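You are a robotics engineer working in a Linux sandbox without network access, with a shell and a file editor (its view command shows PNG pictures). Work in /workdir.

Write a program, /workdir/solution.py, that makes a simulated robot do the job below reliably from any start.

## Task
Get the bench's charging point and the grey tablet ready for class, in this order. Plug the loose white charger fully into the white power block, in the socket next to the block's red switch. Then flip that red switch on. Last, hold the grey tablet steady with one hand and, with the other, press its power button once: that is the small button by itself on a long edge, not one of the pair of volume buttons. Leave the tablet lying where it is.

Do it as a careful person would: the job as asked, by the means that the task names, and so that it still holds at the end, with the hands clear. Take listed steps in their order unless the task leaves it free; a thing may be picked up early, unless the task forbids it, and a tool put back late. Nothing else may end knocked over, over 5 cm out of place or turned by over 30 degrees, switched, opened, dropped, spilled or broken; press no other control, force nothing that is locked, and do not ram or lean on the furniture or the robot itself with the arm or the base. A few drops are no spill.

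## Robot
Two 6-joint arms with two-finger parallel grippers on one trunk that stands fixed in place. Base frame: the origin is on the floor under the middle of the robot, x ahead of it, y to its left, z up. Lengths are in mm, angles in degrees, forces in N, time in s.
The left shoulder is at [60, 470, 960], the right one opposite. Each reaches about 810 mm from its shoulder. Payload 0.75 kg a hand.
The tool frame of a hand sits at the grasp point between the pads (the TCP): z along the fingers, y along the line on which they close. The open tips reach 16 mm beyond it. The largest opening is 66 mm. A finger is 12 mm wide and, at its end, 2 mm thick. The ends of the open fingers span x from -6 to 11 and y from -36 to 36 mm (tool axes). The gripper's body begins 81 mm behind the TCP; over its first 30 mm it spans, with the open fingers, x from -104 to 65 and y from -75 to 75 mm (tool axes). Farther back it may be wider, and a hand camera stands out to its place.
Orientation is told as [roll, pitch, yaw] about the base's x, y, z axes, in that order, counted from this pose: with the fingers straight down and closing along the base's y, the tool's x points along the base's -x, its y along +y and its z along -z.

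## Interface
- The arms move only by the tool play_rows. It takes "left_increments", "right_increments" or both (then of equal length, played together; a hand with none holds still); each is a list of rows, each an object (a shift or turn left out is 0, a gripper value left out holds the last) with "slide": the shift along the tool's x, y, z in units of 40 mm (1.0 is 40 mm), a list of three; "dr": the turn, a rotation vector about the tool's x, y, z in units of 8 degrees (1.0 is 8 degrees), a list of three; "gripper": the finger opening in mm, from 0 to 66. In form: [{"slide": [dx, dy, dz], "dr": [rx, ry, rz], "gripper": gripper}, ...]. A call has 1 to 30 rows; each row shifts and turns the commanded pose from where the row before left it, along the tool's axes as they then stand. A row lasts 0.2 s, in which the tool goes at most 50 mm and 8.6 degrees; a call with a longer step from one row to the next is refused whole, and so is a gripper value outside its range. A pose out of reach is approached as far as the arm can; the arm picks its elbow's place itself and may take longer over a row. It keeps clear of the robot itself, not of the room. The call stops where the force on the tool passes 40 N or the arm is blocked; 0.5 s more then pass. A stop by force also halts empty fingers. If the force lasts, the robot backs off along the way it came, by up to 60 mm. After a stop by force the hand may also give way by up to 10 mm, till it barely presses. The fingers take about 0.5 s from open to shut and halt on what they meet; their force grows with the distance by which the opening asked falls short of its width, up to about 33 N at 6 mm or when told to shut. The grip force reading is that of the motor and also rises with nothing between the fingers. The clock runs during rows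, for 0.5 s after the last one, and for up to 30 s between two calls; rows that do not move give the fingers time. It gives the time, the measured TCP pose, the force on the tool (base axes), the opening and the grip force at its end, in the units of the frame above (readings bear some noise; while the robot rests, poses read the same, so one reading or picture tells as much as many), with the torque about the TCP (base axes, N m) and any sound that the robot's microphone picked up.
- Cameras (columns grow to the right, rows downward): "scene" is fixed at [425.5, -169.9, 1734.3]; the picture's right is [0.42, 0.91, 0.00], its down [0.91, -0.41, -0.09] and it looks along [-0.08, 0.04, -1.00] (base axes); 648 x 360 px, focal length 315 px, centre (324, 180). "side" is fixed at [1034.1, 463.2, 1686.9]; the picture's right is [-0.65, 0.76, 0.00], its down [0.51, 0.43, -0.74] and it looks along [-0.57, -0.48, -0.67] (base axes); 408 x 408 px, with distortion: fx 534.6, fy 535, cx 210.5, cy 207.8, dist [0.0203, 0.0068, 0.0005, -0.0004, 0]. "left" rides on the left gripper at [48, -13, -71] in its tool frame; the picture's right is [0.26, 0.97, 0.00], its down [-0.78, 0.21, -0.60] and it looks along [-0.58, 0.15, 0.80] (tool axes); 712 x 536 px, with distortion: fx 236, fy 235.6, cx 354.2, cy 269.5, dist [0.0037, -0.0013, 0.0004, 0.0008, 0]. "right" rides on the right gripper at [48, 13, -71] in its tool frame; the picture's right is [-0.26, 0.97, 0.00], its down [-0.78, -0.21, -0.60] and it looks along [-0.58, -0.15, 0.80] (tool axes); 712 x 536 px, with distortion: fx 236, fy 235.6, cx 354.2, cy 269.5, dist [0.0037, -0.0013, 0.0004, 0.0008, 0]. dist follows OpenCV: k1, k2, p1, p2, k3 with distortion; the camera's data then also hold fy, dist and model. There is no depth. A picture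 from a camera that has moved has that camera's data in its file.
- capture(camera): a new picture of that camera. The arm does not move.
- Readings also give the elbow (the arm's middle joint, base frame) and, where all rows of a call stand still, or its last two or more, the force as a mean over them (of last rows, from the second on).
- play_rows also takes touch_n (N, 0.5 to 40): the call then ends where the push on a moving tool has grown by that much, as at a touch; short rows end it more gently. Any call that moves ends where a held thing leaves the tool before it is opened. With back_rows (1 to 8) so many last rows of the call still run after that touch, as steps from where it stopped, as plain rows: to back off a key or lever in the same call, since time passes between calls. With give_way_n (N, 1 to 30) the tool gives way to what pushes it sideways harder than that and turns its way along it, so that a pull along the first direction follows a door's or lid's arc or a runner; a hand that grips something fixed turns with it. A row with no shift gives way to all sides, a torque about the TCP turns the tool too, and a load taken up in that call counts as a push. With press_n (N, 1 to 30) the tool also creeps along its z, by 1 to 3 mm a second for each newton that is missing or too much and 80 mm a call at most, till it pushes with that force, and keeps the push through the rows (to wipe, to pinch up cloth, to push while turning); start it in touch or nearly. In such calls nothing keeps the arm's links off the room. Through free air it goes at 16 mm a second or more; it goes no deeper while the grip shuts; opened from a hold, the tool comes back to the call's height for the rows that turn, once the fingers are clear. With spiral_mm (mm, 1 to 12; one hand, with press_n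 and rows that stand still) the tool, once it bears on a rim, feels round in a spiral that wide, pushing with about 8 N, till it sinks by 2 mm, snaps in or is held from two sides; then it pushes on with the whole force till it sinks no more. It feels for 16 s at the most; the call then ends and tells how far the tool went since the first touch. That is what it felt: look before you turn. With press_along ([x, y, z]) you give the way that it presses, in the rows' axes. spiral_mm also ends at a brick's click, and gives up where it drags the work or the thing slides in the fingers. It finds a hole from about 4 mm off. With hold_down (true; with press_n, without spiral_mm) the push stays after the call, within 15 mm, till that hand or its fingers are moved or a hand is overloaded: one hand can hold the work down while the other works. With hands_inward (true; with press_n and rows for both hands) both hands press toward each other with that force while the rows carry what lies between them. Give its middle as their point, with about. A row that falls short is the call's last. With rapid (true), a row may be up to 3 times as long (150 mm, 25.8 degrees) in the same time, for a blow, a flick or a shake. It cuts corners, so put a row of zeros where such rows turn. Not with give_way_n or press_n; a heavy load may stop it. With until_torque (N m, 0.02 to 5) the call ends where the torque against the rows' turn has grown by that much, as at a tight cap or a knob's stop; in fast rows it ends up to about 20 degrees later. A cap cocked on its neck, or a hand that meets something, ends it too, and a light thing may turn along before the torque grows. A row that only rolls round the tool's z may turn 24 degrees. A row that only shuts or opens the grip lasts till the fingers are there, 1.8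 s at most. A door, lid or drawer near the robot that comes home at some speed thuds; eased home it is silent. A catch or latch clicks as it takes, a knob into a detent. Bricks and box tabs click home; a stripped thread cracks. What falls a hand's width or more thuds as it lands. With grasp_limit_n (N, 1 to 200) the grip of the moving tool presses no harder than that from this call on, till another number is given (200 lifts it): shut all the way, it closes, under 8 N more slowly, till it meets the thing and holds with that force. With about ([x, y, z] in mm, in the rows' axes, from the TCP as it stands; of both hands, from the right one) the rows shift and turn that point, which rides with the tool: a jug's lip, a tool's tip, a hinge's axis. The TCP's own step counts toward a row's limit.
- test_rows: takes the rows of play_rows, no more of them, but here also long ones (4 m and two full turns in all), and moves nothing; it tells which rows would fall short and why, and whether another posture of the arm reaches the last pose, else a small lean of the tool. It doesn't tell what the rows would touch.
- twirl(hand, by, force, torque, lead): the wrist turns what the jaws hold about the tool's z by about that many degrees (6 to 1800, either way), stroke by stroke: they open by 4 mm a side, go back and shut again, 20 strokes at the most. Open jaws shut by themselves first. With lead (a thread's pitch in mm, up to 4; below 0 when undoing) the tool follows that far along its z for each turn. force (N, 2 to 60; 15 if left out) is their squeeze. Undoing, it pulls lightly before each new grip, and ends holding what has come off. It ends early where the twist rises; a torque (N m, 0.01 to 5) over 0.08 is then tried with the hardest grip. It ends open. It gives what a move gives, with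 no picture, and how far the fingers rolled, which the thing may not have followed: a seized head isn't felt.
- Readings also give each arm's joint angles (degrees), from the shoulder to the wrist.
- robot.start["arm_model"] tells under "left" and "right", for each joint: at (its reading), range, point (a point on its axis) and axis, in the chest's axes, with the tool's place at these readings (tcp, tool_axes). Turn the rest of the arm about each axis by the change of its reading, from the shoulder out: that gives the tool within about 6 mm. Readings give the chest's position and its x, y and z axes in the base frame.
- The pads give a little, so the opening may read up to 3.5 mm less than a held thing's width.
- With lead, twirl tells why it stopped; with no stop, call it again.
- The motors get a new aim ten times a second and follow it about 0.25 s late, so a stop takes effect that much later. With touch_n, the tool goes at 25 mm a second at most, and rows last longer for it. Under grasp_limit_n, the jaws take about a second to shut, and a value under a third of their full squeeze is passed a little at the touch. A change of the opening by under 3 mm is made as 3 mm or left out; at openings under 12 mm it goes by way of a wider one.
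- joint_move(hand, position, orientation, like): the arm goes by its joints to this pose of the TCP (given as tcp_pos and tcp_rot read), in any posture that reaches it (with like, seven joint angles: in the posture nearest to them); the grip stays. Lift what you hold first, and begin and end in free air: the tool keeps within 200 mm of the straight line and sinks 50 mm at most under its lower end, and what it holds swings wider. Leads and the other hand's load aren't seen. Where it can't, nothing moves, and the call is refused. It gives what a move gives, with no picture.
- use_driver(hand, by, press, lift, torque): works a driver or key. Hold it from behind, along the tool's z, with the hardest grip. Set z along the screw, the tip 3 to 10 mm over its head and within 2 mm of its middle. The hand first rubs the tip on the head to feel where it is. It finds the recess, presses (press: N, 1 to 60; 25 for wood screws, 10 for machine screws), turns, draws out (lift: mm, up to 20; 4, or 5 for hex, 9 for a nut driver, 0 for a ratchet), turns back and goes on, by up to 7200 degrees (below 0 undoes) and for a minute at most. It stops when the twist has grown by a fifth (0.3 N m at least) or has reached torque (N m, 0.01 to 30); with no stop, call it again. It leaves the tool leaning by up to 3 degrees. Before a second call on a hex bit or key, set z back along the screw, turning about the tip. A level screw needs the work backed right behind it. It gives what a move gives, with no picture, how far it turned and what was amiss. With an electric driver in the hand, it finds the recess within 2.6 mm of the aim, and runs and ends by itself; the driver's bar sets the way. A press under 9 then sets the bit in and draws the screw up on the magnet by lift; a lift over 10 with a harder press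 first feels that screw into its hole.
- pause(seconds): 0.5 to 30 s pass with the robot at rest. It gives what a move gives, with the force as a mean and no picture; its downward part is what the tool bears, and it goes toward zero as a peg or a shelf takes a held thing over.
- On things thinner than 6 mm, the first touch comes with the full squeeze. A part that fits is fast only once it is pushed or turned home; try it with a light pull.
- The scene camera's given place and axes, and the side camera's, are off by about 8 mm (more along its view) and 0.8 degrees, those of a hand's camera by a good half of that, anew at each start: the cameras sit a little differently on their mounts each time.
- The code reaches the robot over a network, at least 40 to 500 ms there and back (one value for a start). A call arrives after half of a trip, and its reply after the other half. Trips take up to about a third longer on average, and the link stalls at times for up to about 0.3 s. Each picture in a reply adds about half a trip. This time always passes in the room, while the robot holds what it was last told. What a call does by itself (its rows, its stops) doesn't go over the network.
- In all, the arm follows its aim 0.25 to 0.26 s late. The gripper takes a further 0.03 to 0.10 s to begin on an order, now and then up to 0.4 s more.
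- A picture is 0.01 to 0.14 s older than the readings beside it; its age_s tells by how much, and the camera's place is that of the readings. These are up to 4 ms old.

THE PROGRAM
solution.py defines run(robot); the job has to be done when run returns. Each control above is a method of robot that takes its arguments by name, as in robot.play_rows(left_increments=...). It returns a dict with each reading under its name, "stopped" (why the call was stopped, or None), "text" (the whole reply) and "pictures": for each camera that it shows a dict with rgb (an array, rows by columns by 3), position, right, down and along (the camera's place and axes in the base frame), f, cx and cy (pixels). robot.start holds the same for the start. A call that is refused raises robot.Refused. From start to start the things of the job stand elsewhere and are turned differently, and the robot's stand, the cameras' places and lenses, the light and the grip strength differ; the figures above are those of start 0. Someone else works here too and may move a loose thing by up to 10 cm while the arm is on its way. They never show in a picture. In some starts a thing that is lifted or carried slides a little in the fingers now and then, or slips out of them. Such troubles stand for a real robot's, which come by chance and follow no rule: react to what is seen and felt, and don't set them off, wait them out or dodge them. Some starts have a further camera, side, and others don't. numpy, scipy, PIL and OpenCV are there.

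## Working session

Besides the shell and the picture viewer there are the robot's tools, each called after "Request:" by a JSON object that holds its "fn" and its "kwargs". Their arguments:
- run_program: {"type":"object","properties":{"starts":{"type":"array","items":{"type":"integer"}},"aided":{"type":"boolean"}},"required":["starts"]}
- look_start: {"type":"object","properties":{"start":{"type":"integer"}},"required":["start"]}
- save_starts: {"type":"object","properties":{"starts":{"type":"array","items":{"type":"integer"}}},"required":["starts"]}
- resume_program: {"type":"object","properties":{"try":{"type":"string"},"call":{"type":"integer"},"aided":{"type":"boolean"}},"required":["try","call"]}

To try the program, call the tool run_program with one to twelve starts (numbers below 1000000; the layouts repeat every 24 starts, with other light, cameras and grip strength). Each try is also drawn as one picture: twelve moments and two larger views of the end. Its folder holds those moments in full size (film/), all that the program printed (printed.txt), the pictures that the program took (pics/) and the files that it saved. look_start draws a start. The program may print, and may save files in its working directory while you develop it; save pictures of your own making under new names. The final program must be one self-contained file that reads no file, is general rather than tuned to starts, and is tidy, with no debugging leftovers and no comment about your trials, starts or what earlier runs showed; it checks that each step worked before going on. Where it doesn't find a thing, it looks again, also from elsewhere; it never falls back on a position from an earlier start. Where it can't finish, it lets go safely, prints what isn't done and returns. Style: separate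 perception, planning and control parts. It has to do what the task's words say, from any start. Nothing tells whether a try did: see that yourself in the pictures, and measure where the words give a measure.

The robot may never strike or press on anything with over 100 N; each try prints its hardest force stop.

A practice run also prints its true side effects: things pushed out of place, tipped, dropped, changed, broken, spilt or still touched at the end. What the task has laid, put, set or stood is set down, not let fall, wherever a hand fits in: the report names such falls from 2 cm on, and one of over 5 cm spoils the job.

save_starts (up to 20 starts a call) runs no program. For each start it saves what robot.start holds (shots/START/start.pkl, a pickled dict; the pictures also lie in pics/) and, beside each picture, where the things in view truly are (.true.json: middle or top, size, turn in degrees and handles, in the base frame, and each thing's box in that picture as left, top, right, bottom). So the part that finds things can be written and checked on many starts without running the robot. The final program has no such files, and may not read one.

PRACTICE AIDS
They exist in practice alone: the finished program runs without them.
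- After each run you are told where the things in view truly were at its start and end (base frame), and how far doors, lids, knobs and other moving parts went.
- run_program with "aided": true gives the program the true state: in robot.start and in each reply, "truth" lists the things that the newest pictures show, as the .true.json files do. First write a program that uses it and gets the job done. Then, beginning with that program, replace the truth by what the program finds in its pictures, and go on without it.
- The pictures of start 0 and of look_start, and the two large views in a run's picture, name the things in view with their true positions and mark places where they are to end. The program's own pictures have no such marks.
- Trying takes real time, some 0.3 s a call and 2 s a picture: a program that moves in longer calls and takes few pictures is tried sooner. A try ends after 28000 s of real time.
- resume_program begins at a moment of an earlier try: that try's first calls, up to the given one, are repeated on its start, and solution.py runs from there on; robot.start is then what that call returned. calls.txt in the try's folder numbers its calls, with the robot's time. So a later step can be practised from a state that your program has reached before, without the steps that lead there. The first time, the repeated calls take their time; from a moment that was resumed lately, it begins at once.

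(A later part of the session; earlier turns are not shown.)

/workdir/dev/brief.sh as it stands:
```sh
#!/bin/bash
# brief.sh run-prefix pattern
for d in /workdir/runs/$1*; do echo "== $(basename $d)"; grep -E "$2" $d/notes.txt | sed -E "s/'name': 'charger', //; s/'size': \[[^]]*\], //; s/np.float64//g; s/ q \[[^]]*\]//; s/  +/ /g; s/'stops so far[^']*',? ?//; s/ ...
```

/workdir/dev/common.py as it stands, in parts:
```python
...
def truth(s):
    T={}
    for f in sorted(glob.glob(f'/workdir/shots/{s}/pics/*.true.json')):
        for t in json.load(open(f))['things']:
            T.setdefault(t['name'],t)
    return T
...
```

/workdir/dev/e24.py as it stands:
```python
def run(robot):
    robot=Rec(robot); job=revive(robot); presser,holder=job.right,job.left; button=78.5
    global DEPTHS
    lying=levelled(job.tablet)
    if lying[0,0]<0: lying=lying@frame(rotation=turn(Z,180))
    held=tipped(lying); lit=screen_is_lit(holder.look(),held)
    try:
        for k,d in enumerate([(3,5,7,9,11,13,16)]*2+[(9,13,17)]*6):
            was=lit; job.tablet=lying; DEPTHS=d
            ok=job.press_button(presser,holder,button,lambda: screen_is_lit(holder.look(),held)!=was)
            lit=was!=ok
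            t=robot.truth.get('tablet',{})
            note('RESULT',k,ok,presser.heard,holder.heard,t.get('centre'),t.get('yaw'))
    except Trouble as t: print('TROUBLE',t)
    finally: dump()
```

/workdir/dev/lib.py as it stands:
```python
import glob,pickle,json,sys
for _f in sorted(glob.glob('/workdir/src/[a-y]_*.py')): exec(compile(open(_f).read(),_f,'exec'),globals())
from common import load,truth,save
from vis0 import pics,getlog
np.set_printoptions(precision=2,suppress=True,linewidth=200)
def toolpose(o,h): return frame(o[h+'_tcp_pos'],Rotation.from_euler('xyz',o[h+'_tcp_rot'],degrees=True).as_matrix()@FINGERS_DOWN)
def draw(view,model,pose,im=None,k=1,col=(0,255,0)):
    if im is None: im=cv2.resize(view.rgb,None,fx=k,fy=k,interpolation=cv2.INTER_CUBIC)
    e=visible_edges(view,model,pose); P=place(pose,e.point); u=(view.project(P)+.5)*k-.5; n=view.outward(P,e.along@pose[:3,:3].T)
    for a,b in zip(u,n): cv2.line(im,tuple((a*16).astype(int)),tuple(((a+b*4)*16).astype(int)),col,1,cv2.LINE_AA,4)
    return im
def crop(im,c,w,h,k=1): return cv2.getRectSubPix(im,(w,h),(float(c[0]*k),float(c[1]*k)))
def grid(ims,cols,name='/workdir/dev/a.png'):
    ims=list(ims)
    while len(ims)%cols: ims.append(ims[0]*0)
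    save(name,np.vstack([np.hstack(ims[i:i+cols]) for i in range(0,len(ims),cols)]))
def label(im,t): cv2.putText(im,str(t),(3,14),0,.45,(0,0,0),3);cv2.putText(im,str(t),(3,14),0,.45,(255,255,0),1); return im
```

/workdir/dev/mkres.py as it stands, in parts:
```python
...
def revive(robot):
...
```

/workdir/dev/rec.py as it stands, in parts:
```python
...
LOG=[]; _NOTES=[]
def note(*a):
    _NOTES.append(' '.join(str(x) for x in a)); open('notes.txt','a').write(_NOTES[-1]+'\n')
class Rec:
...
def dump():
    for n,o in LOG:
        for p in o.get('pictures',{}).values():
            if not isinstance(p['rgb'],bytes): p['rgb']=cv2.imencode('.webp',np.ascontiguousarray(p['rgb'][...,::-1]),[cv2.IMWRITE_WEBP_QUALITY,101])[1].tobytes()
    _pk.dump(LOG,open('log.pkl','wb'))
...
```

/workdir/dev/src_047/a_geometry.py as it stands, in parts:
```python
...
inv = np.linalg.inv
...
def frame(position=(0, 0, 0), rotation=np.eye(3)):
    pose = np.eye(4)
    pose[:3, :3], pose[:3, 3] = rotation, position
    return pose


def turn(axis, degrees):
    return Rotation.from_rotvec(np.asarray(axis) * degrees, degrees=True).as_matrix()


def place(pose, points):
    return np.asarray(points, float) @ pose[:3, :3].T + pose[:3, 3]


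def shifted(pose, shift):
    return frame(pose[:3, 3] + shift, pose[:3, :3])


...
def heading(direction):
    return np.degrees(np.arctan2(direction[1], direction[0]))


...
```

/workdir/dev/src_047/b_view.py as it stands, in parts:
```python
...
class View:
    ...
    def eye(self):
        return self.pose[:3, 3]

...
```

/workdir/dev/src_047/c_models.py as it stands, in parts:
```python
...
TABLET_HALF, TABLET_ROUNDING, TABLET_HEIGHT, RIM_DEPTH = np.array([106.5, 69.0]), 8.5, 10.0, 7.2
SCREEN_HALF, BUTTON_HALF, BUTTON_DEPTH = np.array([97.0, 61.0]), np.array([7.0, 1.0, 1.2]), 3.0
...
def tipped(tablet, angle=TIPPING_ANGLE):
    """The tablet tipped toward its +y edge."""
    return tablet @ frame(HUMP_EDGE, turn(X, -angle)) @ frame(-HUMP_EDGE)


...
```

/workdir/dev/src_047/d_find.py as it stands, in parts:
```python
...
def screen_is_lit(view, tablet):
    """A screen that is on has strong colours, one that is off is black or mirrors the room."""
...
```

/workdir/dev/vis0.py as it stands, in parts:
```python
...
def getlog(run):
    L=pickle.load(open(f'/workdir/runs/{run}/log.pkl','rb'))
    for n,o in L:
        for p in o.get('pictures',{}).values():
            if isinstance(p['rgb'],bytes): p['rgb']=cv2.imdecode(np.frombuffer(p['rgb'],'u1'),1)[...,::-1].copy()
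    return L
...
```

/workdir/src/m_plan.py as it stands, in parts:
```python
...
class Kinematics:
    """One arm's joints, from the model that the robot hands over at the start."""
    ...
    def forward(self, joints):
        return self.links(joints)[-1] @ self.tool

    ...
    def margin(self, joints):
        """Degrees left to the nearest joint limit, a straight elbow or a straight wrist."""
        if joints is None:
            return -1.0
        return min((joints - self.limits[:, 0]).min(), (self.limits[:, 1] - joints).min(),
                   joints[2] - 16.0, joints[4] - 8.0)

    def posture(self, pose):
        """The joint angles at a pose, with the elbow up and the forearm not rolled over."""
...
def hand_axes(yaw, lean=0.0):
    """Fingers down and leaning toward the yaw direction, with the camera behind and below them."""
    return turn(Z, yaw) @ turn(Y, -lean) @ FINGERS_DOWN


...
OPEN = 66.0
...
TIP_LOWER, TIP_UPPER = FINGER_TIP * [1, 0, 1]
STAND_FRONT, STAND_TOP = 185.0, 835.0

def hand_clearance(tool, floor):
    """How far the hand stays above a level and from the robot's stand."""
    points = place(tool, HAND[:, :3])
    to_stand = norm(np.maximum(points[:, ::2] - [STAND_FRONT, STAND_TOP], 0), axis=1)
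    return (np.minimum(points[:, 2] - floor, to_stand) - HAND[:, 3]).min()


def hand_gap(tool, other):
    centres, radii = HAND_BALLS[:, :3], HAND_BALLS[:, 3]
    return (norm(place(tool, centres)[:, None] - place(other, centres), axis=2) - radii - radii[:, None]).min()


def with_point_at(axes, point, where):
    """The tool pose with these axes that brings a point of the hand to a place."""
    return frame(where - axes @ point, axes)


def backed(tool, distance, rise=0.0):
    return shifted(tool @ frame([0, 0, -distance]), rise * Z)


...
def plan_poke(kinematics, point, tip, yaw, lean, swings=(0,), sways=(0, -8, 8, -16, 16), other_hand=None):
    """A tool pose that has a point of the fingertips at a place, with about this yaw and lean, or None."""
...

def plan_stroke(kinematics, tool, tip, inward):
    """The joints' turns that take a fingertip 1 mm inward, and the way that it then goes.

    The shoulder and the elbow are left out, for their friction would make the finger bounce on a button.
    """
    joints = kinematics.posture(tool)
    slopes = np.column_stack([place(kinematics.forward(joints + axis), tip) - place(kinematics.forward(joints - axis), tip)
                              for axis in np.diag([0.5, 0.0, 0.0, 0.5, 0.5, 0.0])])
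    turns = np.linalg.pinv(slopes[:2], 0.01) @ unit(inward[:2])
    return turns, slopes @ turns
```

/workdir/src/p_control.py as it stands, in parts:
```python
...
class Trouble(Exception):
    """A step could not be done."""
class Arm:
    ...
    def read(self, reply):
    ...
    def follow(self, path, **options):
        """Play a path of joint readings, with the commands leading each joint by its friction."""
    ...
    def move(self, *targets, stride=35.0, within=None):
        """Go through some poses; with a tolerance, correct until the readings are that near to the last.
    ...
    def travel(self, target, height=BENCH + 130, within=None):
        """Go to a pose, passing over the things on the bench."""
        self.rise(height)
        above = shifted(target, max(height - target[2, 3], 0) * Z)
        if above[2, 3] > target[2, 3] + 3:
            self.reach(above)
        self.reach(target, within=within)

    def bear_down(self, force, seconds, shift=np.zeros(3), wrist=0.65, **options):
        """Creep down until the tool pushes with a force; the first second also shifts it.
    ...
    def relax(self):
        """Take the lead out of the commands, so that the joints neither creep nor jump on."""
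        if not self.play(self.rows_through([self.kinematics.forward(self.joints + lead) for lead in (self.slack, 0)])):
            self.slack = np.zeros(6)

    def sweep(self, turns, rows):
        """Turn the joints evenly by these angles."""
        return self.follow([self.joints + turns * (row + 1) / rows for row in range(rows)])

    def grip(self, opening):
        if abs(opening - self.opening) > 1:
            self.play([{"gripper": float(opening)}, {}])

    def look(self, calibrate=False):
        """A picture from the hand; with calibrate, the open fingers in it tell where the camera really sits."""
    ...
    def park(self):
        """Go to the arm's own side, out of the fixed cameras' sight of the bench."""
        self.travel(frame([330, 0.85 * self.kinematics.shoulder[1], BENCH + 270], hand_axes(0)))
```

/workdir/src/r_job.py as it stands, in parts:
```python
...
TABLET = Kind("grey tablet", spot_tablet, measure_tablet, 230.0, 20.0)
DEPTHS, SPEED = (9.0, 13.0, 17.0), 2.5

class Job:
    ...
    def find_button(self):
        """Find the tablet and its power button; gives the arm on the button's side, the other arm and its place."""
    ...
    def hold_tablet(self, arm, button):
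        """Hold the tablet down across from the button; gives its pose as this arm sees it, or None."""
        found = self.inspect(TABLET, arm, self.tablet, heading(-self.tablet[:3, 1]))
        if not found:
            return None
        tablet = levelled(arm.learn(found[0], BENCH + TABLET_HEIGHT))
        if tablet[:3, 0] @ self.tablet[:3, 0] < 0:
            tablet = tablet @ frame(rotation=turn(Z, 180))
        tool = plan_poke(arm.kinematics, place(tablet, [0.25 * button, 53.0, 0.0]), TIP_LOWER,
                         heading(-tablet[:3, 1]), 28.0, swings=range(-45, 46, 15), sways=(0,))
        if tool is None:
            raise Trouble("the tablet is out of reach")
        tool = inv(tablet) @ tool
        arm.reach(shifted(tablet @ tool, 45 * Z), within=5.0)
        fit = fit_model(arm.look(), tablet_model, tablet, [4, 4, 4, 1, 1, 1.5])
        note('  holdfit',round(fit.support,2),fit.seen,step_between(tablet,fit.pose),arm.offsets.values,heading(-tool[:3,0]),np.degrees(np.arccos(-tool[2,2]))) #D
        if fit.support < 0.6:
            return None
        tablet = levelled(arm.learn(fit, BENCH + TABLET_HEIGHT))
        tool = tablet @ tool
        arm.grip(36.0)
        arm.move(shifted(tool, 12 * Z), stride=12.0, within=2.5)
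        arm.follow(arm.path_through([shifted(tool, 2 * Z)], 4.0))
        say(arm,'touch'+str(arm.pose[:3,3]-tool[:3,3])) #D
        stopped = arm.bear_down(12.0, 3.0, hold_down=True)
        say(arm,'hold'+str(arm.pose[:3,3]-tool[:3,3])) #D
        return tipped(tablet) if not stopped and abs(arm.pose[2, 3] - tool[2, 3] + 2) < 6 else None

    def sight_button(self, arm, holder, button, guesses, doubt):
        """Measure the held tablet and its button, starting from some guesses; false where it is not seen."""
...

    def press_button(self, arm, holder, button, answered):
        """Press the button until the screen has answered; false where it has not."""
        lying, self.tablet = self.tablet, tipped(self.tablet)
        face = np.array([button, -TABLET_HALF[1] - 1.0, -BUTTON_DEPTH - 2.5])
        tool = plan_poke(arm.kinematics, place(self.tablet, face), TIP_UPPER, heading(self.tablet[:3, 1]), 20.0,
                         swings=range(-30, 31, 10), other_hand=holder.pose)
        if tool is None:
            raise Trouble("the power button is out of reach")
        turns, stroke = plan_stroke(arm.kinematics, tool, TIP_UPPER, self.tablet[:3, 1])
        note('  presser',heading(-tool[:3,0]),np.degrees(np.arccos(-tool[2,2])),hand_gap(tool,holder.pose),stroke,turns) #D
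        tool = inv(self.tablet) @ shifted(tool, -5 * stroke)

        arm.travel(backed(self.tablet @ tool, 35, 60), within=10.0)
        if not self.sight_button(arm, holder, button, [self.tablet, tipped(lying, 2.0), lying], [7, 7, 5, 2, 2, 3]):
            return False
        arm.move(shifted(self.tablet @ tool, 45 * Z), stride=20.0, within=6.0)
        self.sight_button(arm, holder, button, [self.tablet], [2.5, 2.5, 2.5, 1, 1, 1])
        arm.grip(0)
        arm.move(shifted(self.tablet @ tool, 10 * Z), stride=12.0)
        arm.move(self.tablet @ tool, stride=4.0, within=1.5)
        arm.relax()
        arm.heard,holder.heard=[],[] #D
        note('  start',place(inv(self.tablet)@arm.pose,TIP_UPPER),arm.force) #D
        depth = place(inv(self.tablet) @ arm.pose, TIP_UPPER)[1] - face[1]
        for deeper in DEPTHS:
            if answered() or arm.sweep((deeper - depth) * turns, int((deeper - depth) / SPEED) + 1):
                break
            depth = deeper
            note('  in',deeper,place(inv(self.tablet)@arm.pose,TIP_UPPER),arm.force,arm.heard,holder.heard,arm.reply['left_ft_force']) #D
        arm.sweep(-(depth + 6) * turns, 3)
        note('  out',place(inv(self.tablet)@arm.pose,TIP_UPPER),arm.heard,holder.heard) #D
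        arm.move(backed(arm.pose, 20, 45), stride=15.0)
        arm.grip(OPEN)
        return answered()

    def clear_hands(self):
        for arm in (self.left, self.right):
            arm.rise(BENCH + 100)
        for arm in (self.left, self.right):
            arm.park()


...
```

```bash
cd /workdir; dev/brief.sh 048 'presser|start|  in |RESULT|TROUBLE' 130
```

```text
== 048_start106
 presser 99.13383975593648 35.39323851270131 37.044701308217284 [0.01 1. 0.59] [ 0.06 0. 0. 0.03 -0.28 0. ]
 start [ 77.96 -76.75 -12.38] [ 1.3 3.1 -3.8]
 in 3 [ 80. -69.84 -6.28] [ 3. 1.2 -1.7] [] [] [-3.4, 0.9, 20.5]
 in 5 [ 81.67 -69.39 -4.86] [ 3.8 1.2 -1.7] ['click'] [] [-3.6, 2.2, 19.8]
RESULT 0 True ['click'] [] [341.0, 171.0, 713.0] 90.0
 presser 99.13383975593648 35.39323851270131 37.044701308217284 [0.01 1. 0.59] [ 0.06 0. 0. 0.03 -0.28 0. ]
 start [ 79.02 -73.95 -9.54] [ 8.1 11.5 -2.6]
 in 3 [ 80.72 -70.61 -7.23] [ 6.1 3. -0.8] [] [] [-2.5, 1.1, 20.3]
 in 5 [ 81.36 -70.24 -6.55] [ -5.1 -10.9 3.1] [] [] [-2.2, 1.3, 19.7]
 in 7 [ 83.18 -69.51 -5.37] [ 0.1 -8.1 2. ] [] [] [-2.8, 3.2, 21.9]
 in 9 [ 84.03 -68.81 -4.73] [-1.3 -7.5 1.6] [] [] [-2.2, 3.8, 19.6]
 in 11 [ 86.41 -66.78 -2.19] [ 5.9 1.5 -0.6] ['click'] [] [-2.8, 4.3, 21.1]
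RESULT 1 True ['click'] [] [344.0, 173.0, 713.0] 92.0
 presser 99.13383975593648 35.39323851270131 37.044701308217284 [0.01 1. 0.59] [ 0.06 0. 0. 0.03 -0.28 0. ]
 start [ 77.48 -75.47 -10.69] [ 9.6 13.6 -4.3]
 in 9 [ 85.42 -69.16 -2.97] [-2. -8.4 1. ] ['click'] [] [-2.6, 3.7, 19.8]
RESULT 2 True ['click'] [] [344.0, 173.0, 713.0] 93.0
 presser 99.13383975593648 35.39323851270131 37.044701308217284 [0.01 1. 0.59] [ 0.06 0. 0. 0.03 -0.28 0. ]
 start [ 78.09 -74.75 -8.86] [ 3.5 4.7 -1.2]
 in 9 [ 87.96 -69.89 -1.93] [ 3.2 -2.3 0.7] ['click'] [] [-3.8, 4.2, 20.7]
RESULT 3 True ['click'] [] [346.0, 173.0, 713.0] 94.0
 presser 99.13383975593648 35.39323851270131 37.044701308217284 [0.01 1. 0.59] [ 0.06 0. 0. 0.03 -0.28 0. ]
 start [ 77.55 -75.05 -9.11] [ 2.3 4.9 -5.2]
 in 9 [ 86.3 -68.69 -0.55] [ 0.5 -4.2 1.2] ['click'] [] [-2.6, 4.6, 20.7]
RESULT 4 True ['click'] [] [346.0, 173.0, 713.0] 94.0
 presser 99.13383975593648 35.39323851270131 37.044701308217284 [0.01 1. 0.59] [ 0.06 0. 0. 0.03 -0.28 0. ]
 start [ 80.02 -73.14 -6.53] [-0.7 -3. -2.1]
 in 9 [ 88.65 -66.73 2.24] [5. 0.1 0.5] ['click'] [] [-1.7, 3.0, 20.7]
RESULT 5 True ['click'] [] [348.0, 173.0, 713.0] 96.0
 presser 99.13383975593648 35.39323851270131 37.044701308217284 [0.01 1. 0.59] [ 0.06 0. 0. 0.03 -0.28 0. ]
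 start [ 79.36 -75.06 -8.4 ] [ -9.2 -10.7 0.1]
 in 9 [ 87.61 -63.96 4.01] [ 9.3 9. -1.6] ['click'] [] [-1.9, 2.7, 18.9]
RESULT 6 True ['click'] [] [348.0, 173.0, 713.0] 96.0
 presser 99.13383975593648 35.39323851270131 37.044701308217284 [0.01 1. 0.59] [ 0.06 0. 0. 0.03 -0.28 0. ]
 start [ 80.34 -75.7 -7.33] [ 1.4 1.4 -3.6]
 in 9 [ 89.94 -67.25 1.97] [12.6 9.5 -2.2] ['click'] [] [-2.5, 3.4, 22.1]
RESULT 7 True ['click'] [] [349.0, 174.0, 713.0] 97.0
```

```bash
cd /workdir/dev; cat > t42.py <<'E'
from show import *
L=getlog(sys.argv[1]); 
K=Kinematics(getlog(sys.argv[2])[0][1],'right')
q0=None; cmd=None; prev=None
for name,o in L[1:]:
    if name=='play_rows': last=o
    if name=='tag' and o['name']=='follow' and o['hand']=='right':
        d=o['goal']-o['q0']
        if abs(d[1])<1e-6 and abs(d[2])<1e-6 and d[0]>0:
            if prev is None: q0=o['q0']; cmd=q0.copy(); print()
            cmd=cmd+d; prev=1
            print('cmd',(cmd-q0).round(2),'act',(o['q']-q0).round(2),'miss',(o['q']-o['goal']).round(2),last.get('heard') or '')
        else: prev=None
E
python3 t42.py 048_start106 047_start106 | head -40
```

```text
cmd [ 0.62  0.    0.    0.31 -2.72  0.  ] act [ 0.34 -0.03 -0.04  0.61 -2.27 -0.3 ] miss [-0.28 -0.03 -0.04  0.3   0.45 -0.3 ] 
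cmd [ 0.74  0.    0.    0.37 -3.28  0.  ] act [ 0.22 -0.06 -0.07  1.09 -2.59 -0.61] miss [-0.24 -0.03 -0.04  0.42  0.24 -0.31] click

cmd [ 0.44  0.    0.    0.22 -1.94  0.  ] act [ 0.28  0.01  0.13 -0.61 -1.63  0.92] miss [-0.16  0.01  0.13 -0.83  0.31  0.92] 
cmd [ 0.57  0.    0.    0.28 -2.5   0.  ] act [ 0.26 -0.    0.12 -0.49 -1.81  0.94] miss [-0.15 -0.01 -0.01  0.06  0.37  0.02] 
cmd [ 0.69  0.    0.    0.34 -3.06  0.  ] act [ 0.21  0.04  0.03 -0.38 -2.27  1.1 ] miss [-0.18  0.04 -0.09  0.05  0.11  0.16] 
cmd [ 0.82  0.    0.    0.41 -3.61  0.  ] act [ 0.16  0.08  0.02  0.16 -2.64  0.51] miss [-0.17  0.04 -0.    0.47  0.19 -0.59] 
cmd [ 0.95  0.    0.    0.47 -4.17  0.  ] act [ 0.19  0.01  0.27  0.66 -4.09  0.65] miss [-0.1  -0.06  0.25  0.44 -0.89  0.13] click

cmd [ 0.92  0.    0.    0.46 -4.04  0.  ] act [ 0.11 -0.03  0.08  0.5  -3.56  0.05] miss [-0.8  -0.03  0.08  0.04  0.48  0.05] click

cmd [ 0.87  0.    0.    0.43 -3.84  0.  ] act [ 0.04  0.01  0.02 -0.38 -3.55  0.79] miss [-0.83  0.01  0.02 -0.82  0.29  0.79] click

cmd [ 0.89  0.    0.    0.44 -3.92  0.  ] act [ 0.01 -0.02 -0.1   1.12 -3.35 -0.8 ] miss [-0.88 -0.02 -0.1   0.67  0.57 -0.8 ] click

cmd [ 0.77  0.    0.    0.38 -3.39  0.  ] act [ 0.16  0.01 -0.3   0.09 -3.18  0.42] miss [-0.61  0.01 -0.3  -0.29  0.2   0.42] click

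cmd [ 0.89  0.    0.    0.44 -3.92  0.  ] act [ 0.52 -0.01 -0.49  0.45 -3.99  0.26] miss [-0.37 -0.01 -0.49  0.01 -0.07  0.26] click

cmd [ 0.93  0.    0.    0.46 -4.1   0.  ] act [ 0.27  0.09 -0.14  0.68 -4.28 -0.19] miss [-0.66  0.09 -0.14  0.22 -0.18 -0.19] click
```

```bash
cd /workdir; python3 - <<'E'
p='src/m_plan.py'; s=open(p).read()
i=s.index('def plan_stroke')
s=s[:i]+'''def plan_stroke(kinematics, tool, tip, inward):
    """The joints' turns that take a fingertip 1 mm inward, and the way that it then goes.

    Each joint turns as it will give under the push, so that the finger does not skid. The shoulder
    and the elbow are left out, for their friction would make it bounce on a button.
    """
    joints, give = kinematics.posture(tool), np.array([1.0, 0.0, 0.0, 2.0, 2.0, 0.0])
    slopes = np.column_stack([place(kinematics.forward(joints + axis), tip) - place(kinematics.forward(joints - axis), tip)
                              for axis in np.eye(6) / 2])
    turns = give * (inward @ slopes)
    turns /= inward @ slopes @ turns
    return turns, slopes @ turns
'''
open(p,'w').write(s)
E
sed -i 's/\[(3,5,7,9,11,13,16)\]\*2+\[(9,13,17)\]\*6/[(2,4,6,8,10,12,15)]*2+[(8,12)]*6/' dev/e24.py; cd dev;  python3 mkres.py 047_start106 116 e24.py
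```

```text
(no output)
```

Request:
{"fn": "resume_program", "kwargs": {"try": "047_start106", "call": 116, "aided": true}}

```text
start 106: the program ran to its end; ended at 449 s after 176 calls; force stops 0; side effects: tablet is still touched; picture: runs/049_start106/film.png
truly, at the start (base frame, mm): charger middle [367.0, 49.0, 736.0], turned 112.0 degrees; desk socket middle [627.0, -185.0, 746.0], turned -90.0 degrees; power block switch middle [547.0, -180.0, 748.0], turned to -12.0 degrees (shut -12.0, open 12.0); tablet middle [340.0, 170.0, 710.0], turned 90.0 degrees; grey tablet power button middle [418.0, 102.0, 712.0], slid to -0.0 (shut 0.0, open 0.0); grey tablet volume down button middle [306.0, 102.0, 712.0], slid to -0.0 (shut 0.0, open 0.0); charging plug middle [465.0, 151.0, 708.0], turned 0.0 degrees; charging lead middle [539.0, 4.0, 711.0]; spray bottle trigger middle [780.0, 113.0, 930.0], turned to -0.0 degrees (shut 0.0, open 20.0)
truly, at the end (base frame, mm): charger middle [627.0, -185.0, 771.0], turned -90.0 degrees; desk socket middle [627.0, -185.0, 746.0], turned -90.0 degrees; power block switch middle [547.0, -180.0, 748.0], turned to 12.0 degrees (shut -12.0, open 12.0); tablet middle [350.0, 173.0, 713.0], turned 98.0 degrees; grey tablet power button middle [437.0, 117.0, 720.0], slid to -0.0 (shut 0.0, open 0.0); charging plug middle [465.0, 151.0, 708.0], turned -2.0 degrees; grey tablet volume down button middle [327.0, 101.0, 720.0], slid to -0.0 (shut 0.0, open 0.0); grey tablet volume up button middle [305.0, 98.0, 720.0], slid to -0.0 (shut 0.0, open 0.0); charging lead middle [579.0, 6.0, 714.0]; spray bottle middle [780.0, 150.0, 840.0], turned 90.0 degrees; highlighter middle [721.0, 365.0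, 713.0], turned 95.0 degrees; pen middle [730.0, 425.0, 710.0], turned -4.0 degrees; highlighter cap middle [766.0, 370.0, 713.0], turned 95.0 degrees
truly, parts that move: power block switch turns from -12 (shut) to 12 (open) degrees: -12 at the start, -12 to 12 on the way, 12 at the end; grey tablet power button slides from 0 (shut) to 0 (open) mm: -0 at the start, -0 to 0.3 on the way, -0 at the end; grey tablet volume down button slides from 0 (shut) to 0 (open) mm: -0 at the start, -0 to -0 on the way, -0 at the end; spray bottle trigger turns from 0 (shut) to 20 (open) degrees: -0 at the start, -0 to -0 on the way, -0 at the end; grey tablet volume up button slides from 0 (shut) to 0 (open) mm: -0 at the start, -0 to -0 on the way, -0 at the end
```

```bash
cd /workdir; dev/brief.sh 049 'presser|start|  in |RESULT|TROUBLE' 130 | awk '!/presser/ || !s++'
```

```text
== 049_start106
 presser 99.13383975593648 35.39323851270131 37.044701308217284 [-1.15 1.03 0.18] [ 0.13 -0. -0. 0.04 -0.08 -0. ]
 start [ 84.64 -73.79 -6.64] [-8.1 -8.8 1.8]
 in 2 [ 82.92 -69.7 -4.58] [6.1 5.9 0.8] ['click'] [] [-3.3, 2.0, 19.0]
RESULT 0 True ['click'] [] [341.0, 171.0, 713.0] 90.0
 start [ 84.6 -74.93 -7.05] [ 3.7 5.1 -1.2]
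 in 2 [ 81.56 -69.69 -4.65] [-3.8 -7. 0.7] ['click'] [] [-3.2, 0.6, 19.7]
 in 4 [ 80.77 -69.14 -4.58] [-1.3 -7.8 1.5] ['click'] [] [-3.7, 2.4, 20.3]
 in 6 [ 80.26 -68.72 -4.54] [ 4.4 -1.6 0.2] ['click'] [] [-3.2, 1.6, 20.2]
 in 8 [ 81.11 -67.36 -3.42] [9.6 3. 0.1] ['click'] [] [-3.9, 2.8, 21.0]
 in 10 [ 79.23 -66.02 -3.88] [ 3.3 -3.6 0.1] ['click'] [] [-1.9, 3.7, 19.8]
 in 12 [ 76.85 -64.81 -4.28] [ 0.8 -7.5 1.8] ['click'] [] [-1.9, 4.4, 21.3]
 in 15 [ 75.16 -62.78 -3.57] [ 0.7 -8.9 2.5] ['click'] [] [-2.5, 5.8, 22.7]
RESULT 1 False ['click'] [] [345.0, 174.0, 713.0] 94.0
 start [ 81.92 -74.23 -8.91] [-3.9 -5.4 0.5]
 in 8 [ 80.59 -69.13 -5.97] [ 5.5 -1.3 0.5] [] [] [-3.4, 5.6, 20.7]
 in 12 [ 77.96 -65.23 -5.14] [10.2 3.9 0.1] [] [] [-3.9, 5.9, 19.3]
RESULT 2 False [] [] [349.0, 174.0, 713.0] 97.0
 start [ 87.32 -72.47 8.31] [ 5.9 8. -2.9]
 in 8 [ 77.13 -59.06 12.21] [ 3.7 5.8 -2.5] [] [] [-2.6, 3.5, 18.4]
 in 12 [ 73.87 -53.3 15.33] [ 9.2 13.1 -2.4] [] [] [-2.5, 4.0, 19.1]
RESULT 3 False [] [] [349.0, 174.0, 713.0] 97.0
 start [ 85.45 -73.75 -0.54] [ 8.3 10.6 -2.1]
 in 8 [ 79.35 -61.15 6.81] [-3.1 -7.7 3.9] [] [] [-1.4, 3.0, 19.4]
 in 12 [ 71.83 -52.19 8.67] [ 6.8 8. -0.8] [] [] [-2.9, 3.4, 19.9]
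RESULT 4 False [] [] [349.0, 173.0, 713.0] 97.0
 start [ 87.17 -72.96 2.7 ] [ 2.2 3.5 -0.8]
 in 8 [ 80.81 -63.73 4.67] [ 1.4 -1.7 0.3] [] [] [-2.2, 2.8, 18.3]
 in 12 [ 80.39 -60.07 7.28] [ -5. -11.6 3.2] [] [] [-1.8, 3.3, 19.5]
RESULT 5 False [] [] [350.0, 173.0, 713.0] 97.0
 start [ 85.69 -74.94 -0.7 ] [-5.3 -8.1 0.9]
 in 8 [ 81.33 -65.22 3.38] [ 3.8 -1.2 2.9] [] [] [-2.4, 3.5, 20.0]
 in 12 [ 80.97 -62.28 4.79] [14. 9.8 -1.4] [] [] [-1.7, 2.4, 20.3]
RESULT 6 False [] [] [350.0, 173.0, 713.0] 98.0
 start [ 91.45 -72.18 16.05] [1.4 1.6 1.7]
 in 8 [ 81.02 -59.86 17.71] [ 8.3 9.8 -1.7] [] [] [-1.7, 2.2, 18.3]
 in 12 [ 78.58 -53.88 19.58] [-2.1 -3.5 1.2] [] [] [-1.6, 3.1, 19.2]
RESULT 7 False [] [] [350.0, 173.0, 713.0] 98.0
```

```bash
cd /workdir; dev/brief.sh 049 'screen|near|  in |RESULT' 150 | sed -n 1,48p; cd dev; python3 show.py 049_start106 2>&1 | head -30
```

```text
== 049_start106
 screen 275 0.0 [0.04 0.08 0.1 ]
 near 0.91 161 [ 0.32 1.64 -0.92 -0.1 -0.34 1.33] [ 0.24 -4.5 ] [0.17 0.52 0.32 0.35 0.22 0.22] [418.0, 102.0, 720.0]
 near 0.83 142 [ 0.13 -0.49 0.17 -0.11 -0.03 -0.01] [ 0.27 -4.61] [0.46 1.21 0.68 0.27 0.24 0.34] [418.0, 102.0, 720.0]
 screen 275 0.0 [0.02 0.07 0.1 ]
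 in 2 [ 82.92 -69.7 -4.58] [6.1 5.9 0.8] ['click'] [] [-3.3, 2.0, 19.0]
 screen 275 0.76 [-1.09 -0.88 -0.36]
 screen 275 0.76 [-1.08 -0.88 -0.34]
RESULT 0 True ['click'] [] [341.0, 171.0, 713.0] 90.0
 near 0.94 163 [ 0.82 0.29 -0.13 -0.52 -0.53 1.42] [ 0.42 -4.91] [0.18 0.56 0.35 0.32 0.23 0.22] [419.0, 103.0, 720.0]
 near 0.9 139 [-0.66 0.04 -0.13 -0.08 0.54 0.65] [-0.18 -5. ] [0.36 1.28 0.69 0.28 0.19 0.24] [419.0, 103.0, 720.0]
 screen 275 0.76 [-1.09 -0.87 -0.36]
 in 2 [ 81.56 -69.69 -4.65] [-3.8 -7. 0.7] ['click'] [] [-3.2, 0.6, 19.7]
 screen 275 0.75 [-1.09 -0.88 -0.36]
 in 4 [ 80.77 -69.14 -4.58] [-1.3 -7.8 1.5] ['click'] [] [-3.7, 2.4, 20.3]
 screen 275 0.75 [-1.08 -0.85 -0.31]
 in 6 [ 80.26 -68.72 -4.54] [ 4.4 -1.6 0.2] ['click'] [] [-3.2, 1.6, 20.2]
 screen 275 0.76 [-1.09 -0.89 -0.36]
 in 8 [ 81.11 -67.36 -3.42] [9.6 3. 0.1] ['click'] [] [-3.9, 2.8, 21.0]
 screen 275 0.76 [-1.09 -0.88 -0.36]
 in 10 [ 79.23 -66.02 -3.88] [ 3.3 -3.6 0.1] ['click'] [] [-1.9, 3.7, 19.8]
 screen 275 0.77 [-1.09 -0.89 -0.38]
 in 12 [ 76.85 -64.81 -4.28] [ 0.8 -7.5 1.8] ['click'] [] [-1.9, 4.4, 21.3]
 screen 275 0.79 [-1.09 -0.88 -0.39]
 in 15 [ 75.16 -62.78 -3.57] [ 0.7 -8.9 2.5] ['click'] [] [-2.5, 5.8, 22.7]
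 screen 275 0.76 [-1.08 -0.86 -0.38]
RESULT 1 False ['click'] [] [345.0, 174.0, 713.0] 94.0
 near 0.94 168 [ 4.86 3.82 -0.5 -0.52 -0.73 5.14] [ 0.3 -4.93] [0.22 0.57 0.31 0.28 0.29 0.33] [427.0, 111.0, 720.0]
 near 0.93 141 [-0.66 -0.6 -0.46 0.02 0.38 0.5 ] [-0.12 -4.91] [0.35 1.26 0.68 0.28 0.17 0.22] [427.0, 111.0, 720.0]
 screen 275 0.77 [-1.09 -0.86 -0.38]
 in 8 [ 80.59 -69.13 -5.97] [ 5.5 -1.3 0.5] [] [] [-3.4, 5.6, 20.7]
 screen 275 0.76 [-1.09 -0.86 -0.37]
 in 12 [ 77.96 -65.23 -5.14] [10.2 3.9 0.1] [] [] [-3.9, 5.9, 19.3]
 screen 275 0.7 [-1.08 -0.83 -0.28]
RESULT 2 False [] [] [349.0, 174.0, 713.0] 97.0
 near 0.93 171 [ 8.28 4.56 -0.09 -0.56 -0.79 8.94] [ 0.06 -4.96] [0.22 0.45 0.28 0.24 0.26 0.28] [434.0, 116.0, 720.0]
 near 0.92 139 [-0.25 -0.1 -0.53 0.24 0.11 0.15] [-0.06 -4.72] [0.33 1.21 0.68 0.28 0.18 0.22] [434.0, 116.0, 720.0]
 screen 275 0.7 [-1.08 -0.84 -0.28]
 in 8 [ 77.13 -59.06 12.21] [ 3.7 5.8 -2.5] [] [] [-2.6, 3.5, 18.4]
 screen 275 0.7 [-1.09 -0.83 -0.29]
 in 12 [ 73.87 -53.3 15.33] [ 9.2 13.1 -2.4] [] [] [-2.5, 4.0, 19.1]
 screen 275 0.69 [-1.08 -0.81 -0.25]
RESULT 3 False [] [] [349.0, 174.0, 713.0] 97.0
 near 0.94 171 [ 8.77 3.53 0.3 -0.4 -0.88 8.85] [ 0.17 -4.81] [0.2 0.44 0.29 0.28 0.27 0.27] [435.0, 116.0, 720.0]
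 near 0.91 136 [-0.41 -0.26 -1. -0.05 0.09 0.08] [ 0.08 -4.86] [0.38 1.37 0.73 0.3 0.19 0.25] [435.0, 116.0, 720.0]
 screen 275 0.69 [-1.08 -0.83 -0.27]
 in 8 [ 79.35 -61.15 6.81] [-3.1 -7.7 3.9] [] [] [-1.4, 3.0, 19.4]
 screen 275 0.7 [-1.08 -0.82 -0.27]
```

```bash
cd /workdir/dev; cat > t43.py <<'E'
from show import *
st=getlog('047_start106')[0][1]
K=Kinematics(st,'right'); KL=Kinematics(st,'left'); print(K.limits.T, K.shoulder)
for c in ((340,170),(340,120),(290,120),(290,70),(340,70)):
    tab=frame([*c,715.]); 
    hold=plan_poke(KL,place(tab,[40,58,0.]),TIP_LOWER,-90,28.,swings=range(-45,46,15),sways=(0,))
    print(c,'holder',round(heading(-hold[:3,0])),round(np.degrees(np.arccos(-hold[2,2]))),KL.posture(hold).round())
    p=place(tipped(tab),[78.5,-70,-5.5])
    for lean in (20,28,36,44) if c in((340,170),(290,70)) else (20,28):
        out=[]
        for swing,sway in ((0,0),(-15,0),(-30,0),(0,-16),(0,16),(15,16)):
            t=with_point_at(turn(Z,90+swing)@turn(X,sway)@hand_axes(0,lean),TIP_UPPER,p); q=K.posture(t)
            out.append('%5.1f/%3.0f/%3.0f'%(K.margin(q),hand_gap(t,hold),hand_clearance(t,705)))
        print('   ',lean,*out,q.round() if q is not None else None)
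E
python3 t43.py
```

```text
[[-175. -104.    2. -175. -105. -175.]
 [ 175.   70.  178.  175.  126.  175.]] [  59.81 -469.91  960.  ]
(340, 170) holder -90 28 [  25.   34.  119.   62.   29. -121.]
    20  -1.0/ 17/  7  -7.3/ 22/  7  -4.4/ 29/  7   2.5/  7/ -3  -1.0/ 40/ -3  -1.0/ 27/ -3 None
    28  -1.4/ 34/  5   3.2/ 36/  5   4.7/ 39/  5   6.9/ 26/ -5  -1.0/ 55/ -5  -1.0/ 44/ -5 None
    36   3.1/ 52/  3   7.2/ 51/  3   8.7/ 51/  3   8.9/ 46/ -6 -13.3/ 70/ -6  -1.0/ 62/ -6 None
    44   4.7/ 71/  2   8.9/ 68/  2  -0.6/ 64/  2   8.5/ 65/ -8  -4.0/ 86/ -8  -1.0/ 80/ -8 None
(340, 120) holder -90 28 [  32.   36.  114.   59.   28. -111.]
    20   6.1/ 17/  7   8.7/ 22/  7   9.8/ 29/  7  12.8/  7/ -3  -1.0/ 40/ -3  -1.0/ 27/ -3 None
    28   9.7/ 34/  5  12.6/ 36/  5  13.9/ 39/  5  13.3/ 26/ -5  -1.1/ 55/ -5  -1.0/ 44/ -5 None
(290, 120) holder -90 28 [  36.   32.  123.   73.   23. -122.]
    20  13.1/ 17/  7  14.8/ 22/  7  15.4/ 29/  7  17.6/  7/ -3   4.0/ 40/ -3  -6.5/ 27/ -3 [ 50.  76.  25.  26.  80. -57.]
    28  15.7/ 34/  5  17.7/ 36/  5  14.1/ 39/  5   7.5/ 26/ -5   8.4/ 55/ -5   0.6/ 44/ -5 [ 48.  69.  42.  34.  69. -65.]
(290, 70) holder -90 28 [  43.   35.  116.   66.   22. -108.]
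    20  20.2/ 17/  7  21.7/ 22/  7  20.8/ 29/  7  11.6/  7/ -3  12.9/ 40/ -3   7.6/ 27/ -3 [ 47.  62.  54.  27.  68. -66.]
    28  21.5/ 34/  5  12.3/ 36/  5   7.0/ 39/  5   1.3/ 26/ -5  15.4/ 55/ -5   9.9/ 44/ -5 [ 45.  60.  62.  37.  62. -75.]
    36  18.4/ 52/  3   6.3/ 51/  3  -5.3/ 51/  3   2.5/ 46/ -6  16.6/ 70/ -6  11.0/ 62/ -6 [ 43.  59.  68.  47.  58. -85.]
    44  20.9/ 71/  2  10.8/ 68/  2 -20.9/ 64/  2   8.6/ 65/ -8  16.6/ 86/ -8  11.0/ 80/ -8 [ 41.  59.  72.  58.  57. -95.]
(340, 70) holder -90 28 [  38.   39.  107.   54.   27. -100.]
    20  14.7/ 17/  7  16.7/ 22/  7  17.7/ 29/  7  16.4/  7/ -3   4.8/ 40/ -3  -4.8/ 27/ -3 [ 44.  75.  29.  25.  82. -63.]
    28  16.7/ 34/  5  18.7/ 36/  5  12.6/ 39/  5   7.3/ 26/ -5   8.6/ 55/ -5   0.5/ 44/ -5 [ 41.  69.  42.  34.  73. -71.]
```

```bash
cd /workdir/dev; cat > t44.py <<'E'
from show import *
L=getlog(sys.argv[1]); n=0
for name,o in L[1:]:
    if name!='tag':
        n+=1
        if int(sys.argv[2])<=n<=int(sys.argv[3]) and name=='play_rows':
            print(n,len(o['args'].get('right_increments',[])),o['right_tcp_pos'],o['right_joint angles'],o['right_ft_force'],[l[:200] for l in o['text'].split('\n') if not l.startswith(('left','right','chest','clock','truth','stops'))])
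    elif o['name']=='follow' and int(sys.argv[2])<=n<=int(sys.argv[3]): print('      miss',(o['q']-o['goal']).round(2))
E
python3 t44.py 049_start106 66 90 | cut -c1-260; python3 - <<'E'
import cv2,glob,numpy as np
f=sorted(glob.glob('/workdir/runs/049_start106/film/*.png')); print(f)
cv2.imwrite('/workdir/dev/a.png',np.hstack([cv2.imread(x) for x in f[-4:-2]]))
E
```

```text
66 2 [424.6, 101.9, 728.5] [54.7, 65.9, 0.0, 51.7, 20.3, 28.8, -60.7] [10.2, 3.9, 0.1] []
      miss [-0.1   0.02  0.12  0.   -0.4  -0.2 ]
67 3 [432.7, 90.8, 725.3] [53.5, 65.9, 0.0, 51.7, 19.8, 30.4, -60.9] [-8.4, -9.9, 1.0] []
      miss [ 1.18  0.01 -0.01  0.19  0.2  -0.16]
68 6 [428.6, 78.8, 784.1] [53.0, 56.0, 0.0, 59.8, 19.2, 32.5, -60.6] [14.9, 18.9, -10.1] []
      miss [-0.06  0.04  0.44  0.32 -0.33 -0.6 ]
69 2 [427.8, 77.3, 783.1] [53.0, 55.9, 0.0, 59.9, 19.0, 32.8, -60.0] [15.4, 20.3, -7.4] []
71 3 [428.7, 76.2, 831.5] [52.9, 51.1, 0.0, 59.3, 16.6, 38.2, -57.2] [1.3, -0.3, -7.8] []
      miss [-0.13  0.21 -0.09 -0.02  0.16 -0.09]
72 2 [410.6, 64.7, 835.1] [54.9, 45.2, 0.0, 71.0, 12.6, 29.0, -48.9] [13.6, 17.8, -6.3] []
      miss [ 0.13 -0.17  0.28  0.14 -0.73 -0.27]
73 1 [411.6, 63.9, 820.7] [54.8, 46.5, 0.0, 71.5, 13.0, 27.2, -49.2] [1.6, 3.3, 4.7] []
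      miss [ 0.07 -0.4   0.26 -0.32 -0.5   0.53]
75 4 [439.6, 99.3, 773.5] [52.8, 63.8, 0.0, 46.0, 19.1, 39.2, -62.0] [-18.1, -21.2, 5.0] []
      miss [ 0.02  0.1  -0.23 -0.16  0.5   0.34]
77 2 [440.8, 100.6, 773.8] [52.8, 63.9, 0.0, 45.7, 19.2, 38.9, -62.3] [-4.3, -4.4, 4.4] []
78 3 [439.1, 99.0, 738.3] [52.7, 67.7, 0.0, 45.0, 21.2, 36.4, -64.7] [-15.3, -19.9, 8.0] []
      miss [-0.   -0.2   0.25  0.16  0.27 -0.28]
79 3 [444.0, 105.4, 745.5] [52.7, 68.1, 0.0, 43.5, 21.7, 35.8, -65.3] [-16.1, -21.2, 7.0] []
      miss [-0.04 -1.12 -0.62  0.39  0.22 -0.56]
80 5 [442.7, 102.4, 737.1] [52.8, 68.3, 0.0, 44.8, 21.4, 34.4, -65.0] [-3.4, -5.2, 3.4] []
      miss [ 0.07 -1.04  0.81  0.08 -1.23 -0.26]
81 3 [441.7, 100.9, 736.7] [52.8, 68.3, 0.0, 44.5, 20.8, 35.5, -64.1] [-15.4, -17.6, 4.9] []
      miss [ 0.06 -0.99  0.43 -0.51 -0.09  0.7 ]
82 3 [442.7, 102.9, 741.6] [52.6, 68.3, 0.0, 43.7, 21.8, 36.1, -65.4] [-13.1, -16.5, 4.8] []
      miss [-0.12 -1.05 -0.22  0.52  0.46 -0.68]
83 1 [442.7, 103.6, 742.6] [52.6, 68.3, 0.0, 43.5, 21.9, 36.3, -65.5] [5.9, 8.0, -2.9] []
85 5 [430.7, 115.4, 745.2] [54.1, 68.3, 0.0, 43.4, 22.1, 35.3, -65.2] [3.7, 5.8, -2.5] []
      miss [ 0.05  0.02 -0.16 -0.14 -0.05  0.14]
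87 2 [426.6, 120.7, 747.7] [54.6, 68.3, 0.0, 43.3, 22.5, 34.8, -65.1] [9.2, 13.1, -2.4] []
      miss [ 0.01 -0.05 -0.12  0.15 -0.2   0.18]
88 3 [446.9, 100.7, 743.2] [52.2, 68.3, 0.0, 43.4, 21.8, 36.5, -65.6] [-2.9, -3.0, -1.4] []
      miss [-0.03  0.07  0.    0.    0.37 -0.5 ]
89 6 [445.1, 88.3, 802.5] [51.6, 58.6, 0.0, 51.0, 21.0, 39.0, -65.0] [18.7, 22.1, -8.5] []
      miss [-0.16  0.34 -0.43 -0.15  0.42  0.1 ]
90 2 [444.1, 86.8, 801.2] [51.6, 58.4, 0.0, 51.5, 21.1, 39.0, -65.0] [17.3, 21.7, -6.6] []
['/workdir/runs/049_start106/film/00_214s.png', '/workdir/runs/049_start106/film/01_226s.png', '/workdir/runs/049_start106/film/02_253s.png', '/workdir/runs/049_start106/film/03_267s.png', '/workdir/runs/049_start106/film/04_282s.png', '/workdir/runs/049_start106/film/05_297s.png', '/workdir/runs/049_start106/film/06_331s.png', '/workdir/runs/049_start106/film/07_349s.png', '/workdir/runs/049_start106/film/08_368s.png', '/workdir/runs/049_start106/film/09_388s.png', '/workdir/runs/049_start106/film/10_432s.png', '/workdir/runs/049_start106/film/11_449s.png']
```

View /workdir/dev/a.png

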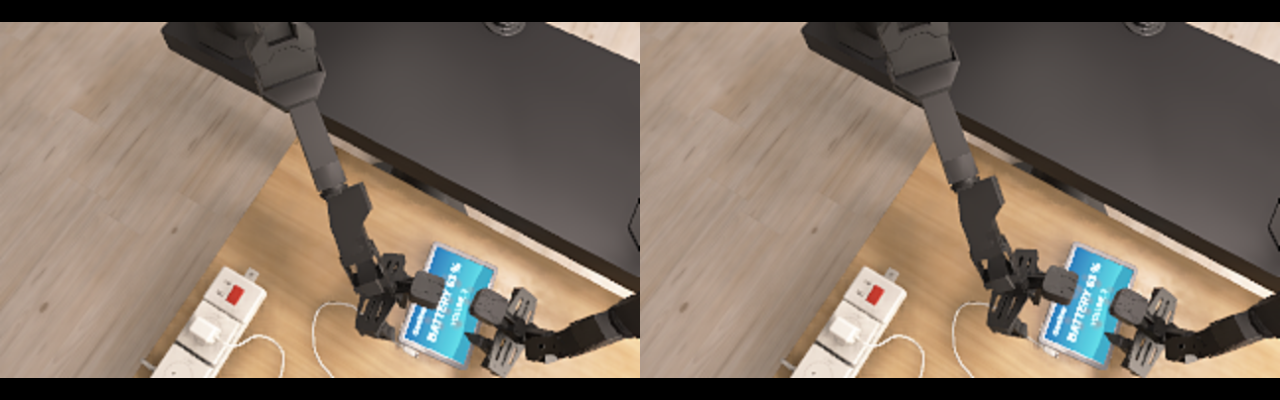

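```bash
cd /workdir; python3 - <<'E'
p='src/m_plan.py'; s=open(p).read()
i=s.index('def plan_stroke')
s=s[:i]+'''def plan_stroke(kinematics, tool, tip, inward):
    """The joints' turns that take a fingertip 1 mm inward, and the way that it then goes.

    Each joint turns as it will give under the push, so that the finger does not skid. The shoulder
    and the elbow are left out, for their friction would make it bounce on a button.
    """
    joints, give = kinematics.posture(tool), np.array([1.0, 0.0, 0.0, 1.5, 1.5, 0.0])
    tips = [[place(kinematics.forward(joints + side * axis), tip) for axis in np.eye(6)] for side in (0.5, -0.5)]
    slopes = np.subtract(*tips)
    turns = give * (slopes @ inward)
    turns /= turns @ slopes @ inward
    return turns, turns @ slopes


def plan_press(kinematics, tablet, button, other_hand):
    """The tool's pose on the tablet 5 mm before its button, and the joints' turns for each mm from there; or None."""
    tool = plan_poke(kinematics, place(tablet, BUTTON_FACE + button * X), TIP_UPPER, heading(tablet[:3, 1]), 20.0,
                     swings=range(-30, 31, 10), other_hand=other_hand)
    if tool is None:
        return None
    turns, way = plan_stroke(kinematics, tool, TIP_UPPER, tablet[:3, 1])
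    note('  presser',heading(-tool[:3,0]),np.degrees(np.arccos(-tool[2,2])),hand_gap(tool,other_hand),way,turns,kinematics.posture(tool)) #D
    return inv(tablet) @ shifted(tool, -5 * way), turns
'''
s=s.replace('''STAND_FRONT, STAND_TOP''','''BUTTON_FACE = np.array([0.0, -TABLET_HALF[1] - 1.0, -BUTTON_DEPTH - 2.5])
STAND_FRONT, STAND_TOP''',1)
open(p,'w').write(s)
p='src/p_control.py'; s=open(p).read()
i=s.index('    def sweep'); j=s.index('    def grip')
s=s[:i]+'''    def jab(self, turns, depth):
        """Turn the joints by so many small steps, one a row, and straight back."""
        steps = np.r_[np.linspace(0, depth, int(depth) + 2)[1:], depth, np.linspace(depth, 0, 4)[1:]]
        return self.follow([self.joints + step * turns for step in steps])

'''+s[j:]
open(p,'w').write(s)
p='src/r_job.py'; s=open(p).read()
i=s.index('    def press_button'); j=s.index('    def clear_hands')
s=s[:i]+'''    def press_button(self, arm, holder, button, answered):
        """Tap the button, ever deeper, until the screen has answered; false where it has not."""
        def planned():
            plan = plan_press(arm.kinematics, self.tablet, button, holder.pose)
            if plan is None:
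                raise Trouble("the power button is out of reach")
            return plan

        lying, self.tablet = self.tablet, tipped(self.tablet)
        arm.travel(backed(self.tablet @ planned()[0], 35, 60), within=10.0)
        if not self.sight_button(arm, holder, button, [self.tablet, tipped(lying, 2.0), lying], [7, 7, 5, 2, 2, 3]):
            return False
        start, turns = planned()
        arm.move(shifted(self.tablet @ start, 45 * Z), stride=20.0, within=6.0)
        self.sight_button(arm, holder, button, [self.tablet], [2.5, 2.5, 2.5, 1, 1, 1])
        arm.grip(0)
        arm.move(shifted(self.tablet @ start, 10 * Z), stride=12.0)
        arm.move(self.tablet @ start, stride=4.0, within=1.5)
        arm.relax()
        for depth in DEPTHS:
            arm.heard,holder.heard=[],[] #D
            way = BUTTON_FACE[1] - place(inv(self.tablet) @ arm.pose, TIP_UPPER)[1]
            before=place(inv(self.tablet)@arm.pose,TIP_UPPER) #D
            stopped = arm.jab(turns, way + depth)
            done = answered()
            note('  tap',depth,before,place(inv(self.tablet)@arm.pose,TIP_UPPER),arm.heard,holder.heard,done) #D
            if stopped or done:
                break
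        arm.move(backed(arm.pose, 20, 45), stride=15.0)
        arm.grip(OPEN)
        return answered()

'''+s[j:]
s=s.replace("DEPTHS, SPEED = (9.0, 13.0, 17.0), 2.5","DEPTHS = (6.0, 9.0, 12.0)")
s=s.replace("[0.25 * button, 53.0, 0.0]","[0.45 * button, 57.0, 0.0]").replace("arm.bear_down(12.0, 3.0, hold_down=True)","arm.bear_down(13.0, 3.0, hold_down=True)")
open(p,'w').write(s)
E
cat > dev/e25.py <<'E'
def run(robot):
    robot=Rec(robot); job=revive(robot); robot.capture(camera='scene')
    global DEPTHS
    t=[t for t in LOG[-1][1]['truth'] if t['name']=='tablet' and t['centre'][1]<300][0]; job.tablet=frame([*t['centre'][:2],715.])
    job.left.offsets.doubt*=5; job.left.mount_support=0.55
    try:
        for r in range(2):
            presser,holder,button=job.find_button(); lit=screen_is_lit(presser.look(),job.tablet); lying=job.tablet
            presser.park(); held=job.hold_tablet(holder,button)
            for k in range(4):
                DEPTHS=(2,4,6,8,10,12) if k==3 else (6,9,12)
                was=lit; job.tablet=lying
                ok=job.press_button(presser,holder,button,lambda: screen_is_lit(holder.look(),held)!=was)
                lit=was!=ok; lying=job.tablet@inv(tipped(np.eye(4)))
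                t=robot.truth.get('tablet',{})
                note('RESULT',k,ok,t.get('centre'),t.get('yaw'))
            job.clear_hands()
    except Trouble as t: print('TROUBLE',t)
    finally: dump()
E
for s in 106 107 108 109; do grep -n -B1 -m1 '  button' runs/047_start$s/notes.txt | cut -c1-80; python3 - <<E
import sys; sys.path.insert(0,'/workdir/dev')
from lib import *
L=getlog('047_start$s'); n=-1
for name,o in L:
    if name!='tag': n+=1
    elif o['name']=='fit' and o['model']=='rocker_model': m=n
print($s,m)
E
done
```

```text
49-  switch 0.93 0.22292516628901163 0.7001478985736245 12.0
50:  button (0.84, 178, array([-3.1 ,  2.47, -0.2 , -0.21, -0.34, -0.15])) 78.5
106 98
34-  switch 0.93 0.4 0.7368421052631579 12.0
35:  button (0.84, 179, array([ 0.39,  3.26,  1.12,  0.25, -0.4 , -0.18])) 78.5
107 94
81-  switch 0.9 0.5333333333333333 0.7516718098991796 11.9
82:  button (0.93, 181, array([-1.17,  2.39,  0.15, -0.11, -0.5 ,  0.07])) 78.5
108 141
58-  switch 0.93 0.4666666666666667 0.7368421052631579 11.9
59:  button (0.87, 179, array([ 0.09,  0.49, -0.65, -0.49,  0.56,  0.08])) 78.0
109 106
```

```bash
cd /workdir/dev; python3 mkres.py 047_start107 94 e25.py
```

```text
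(no output)
```

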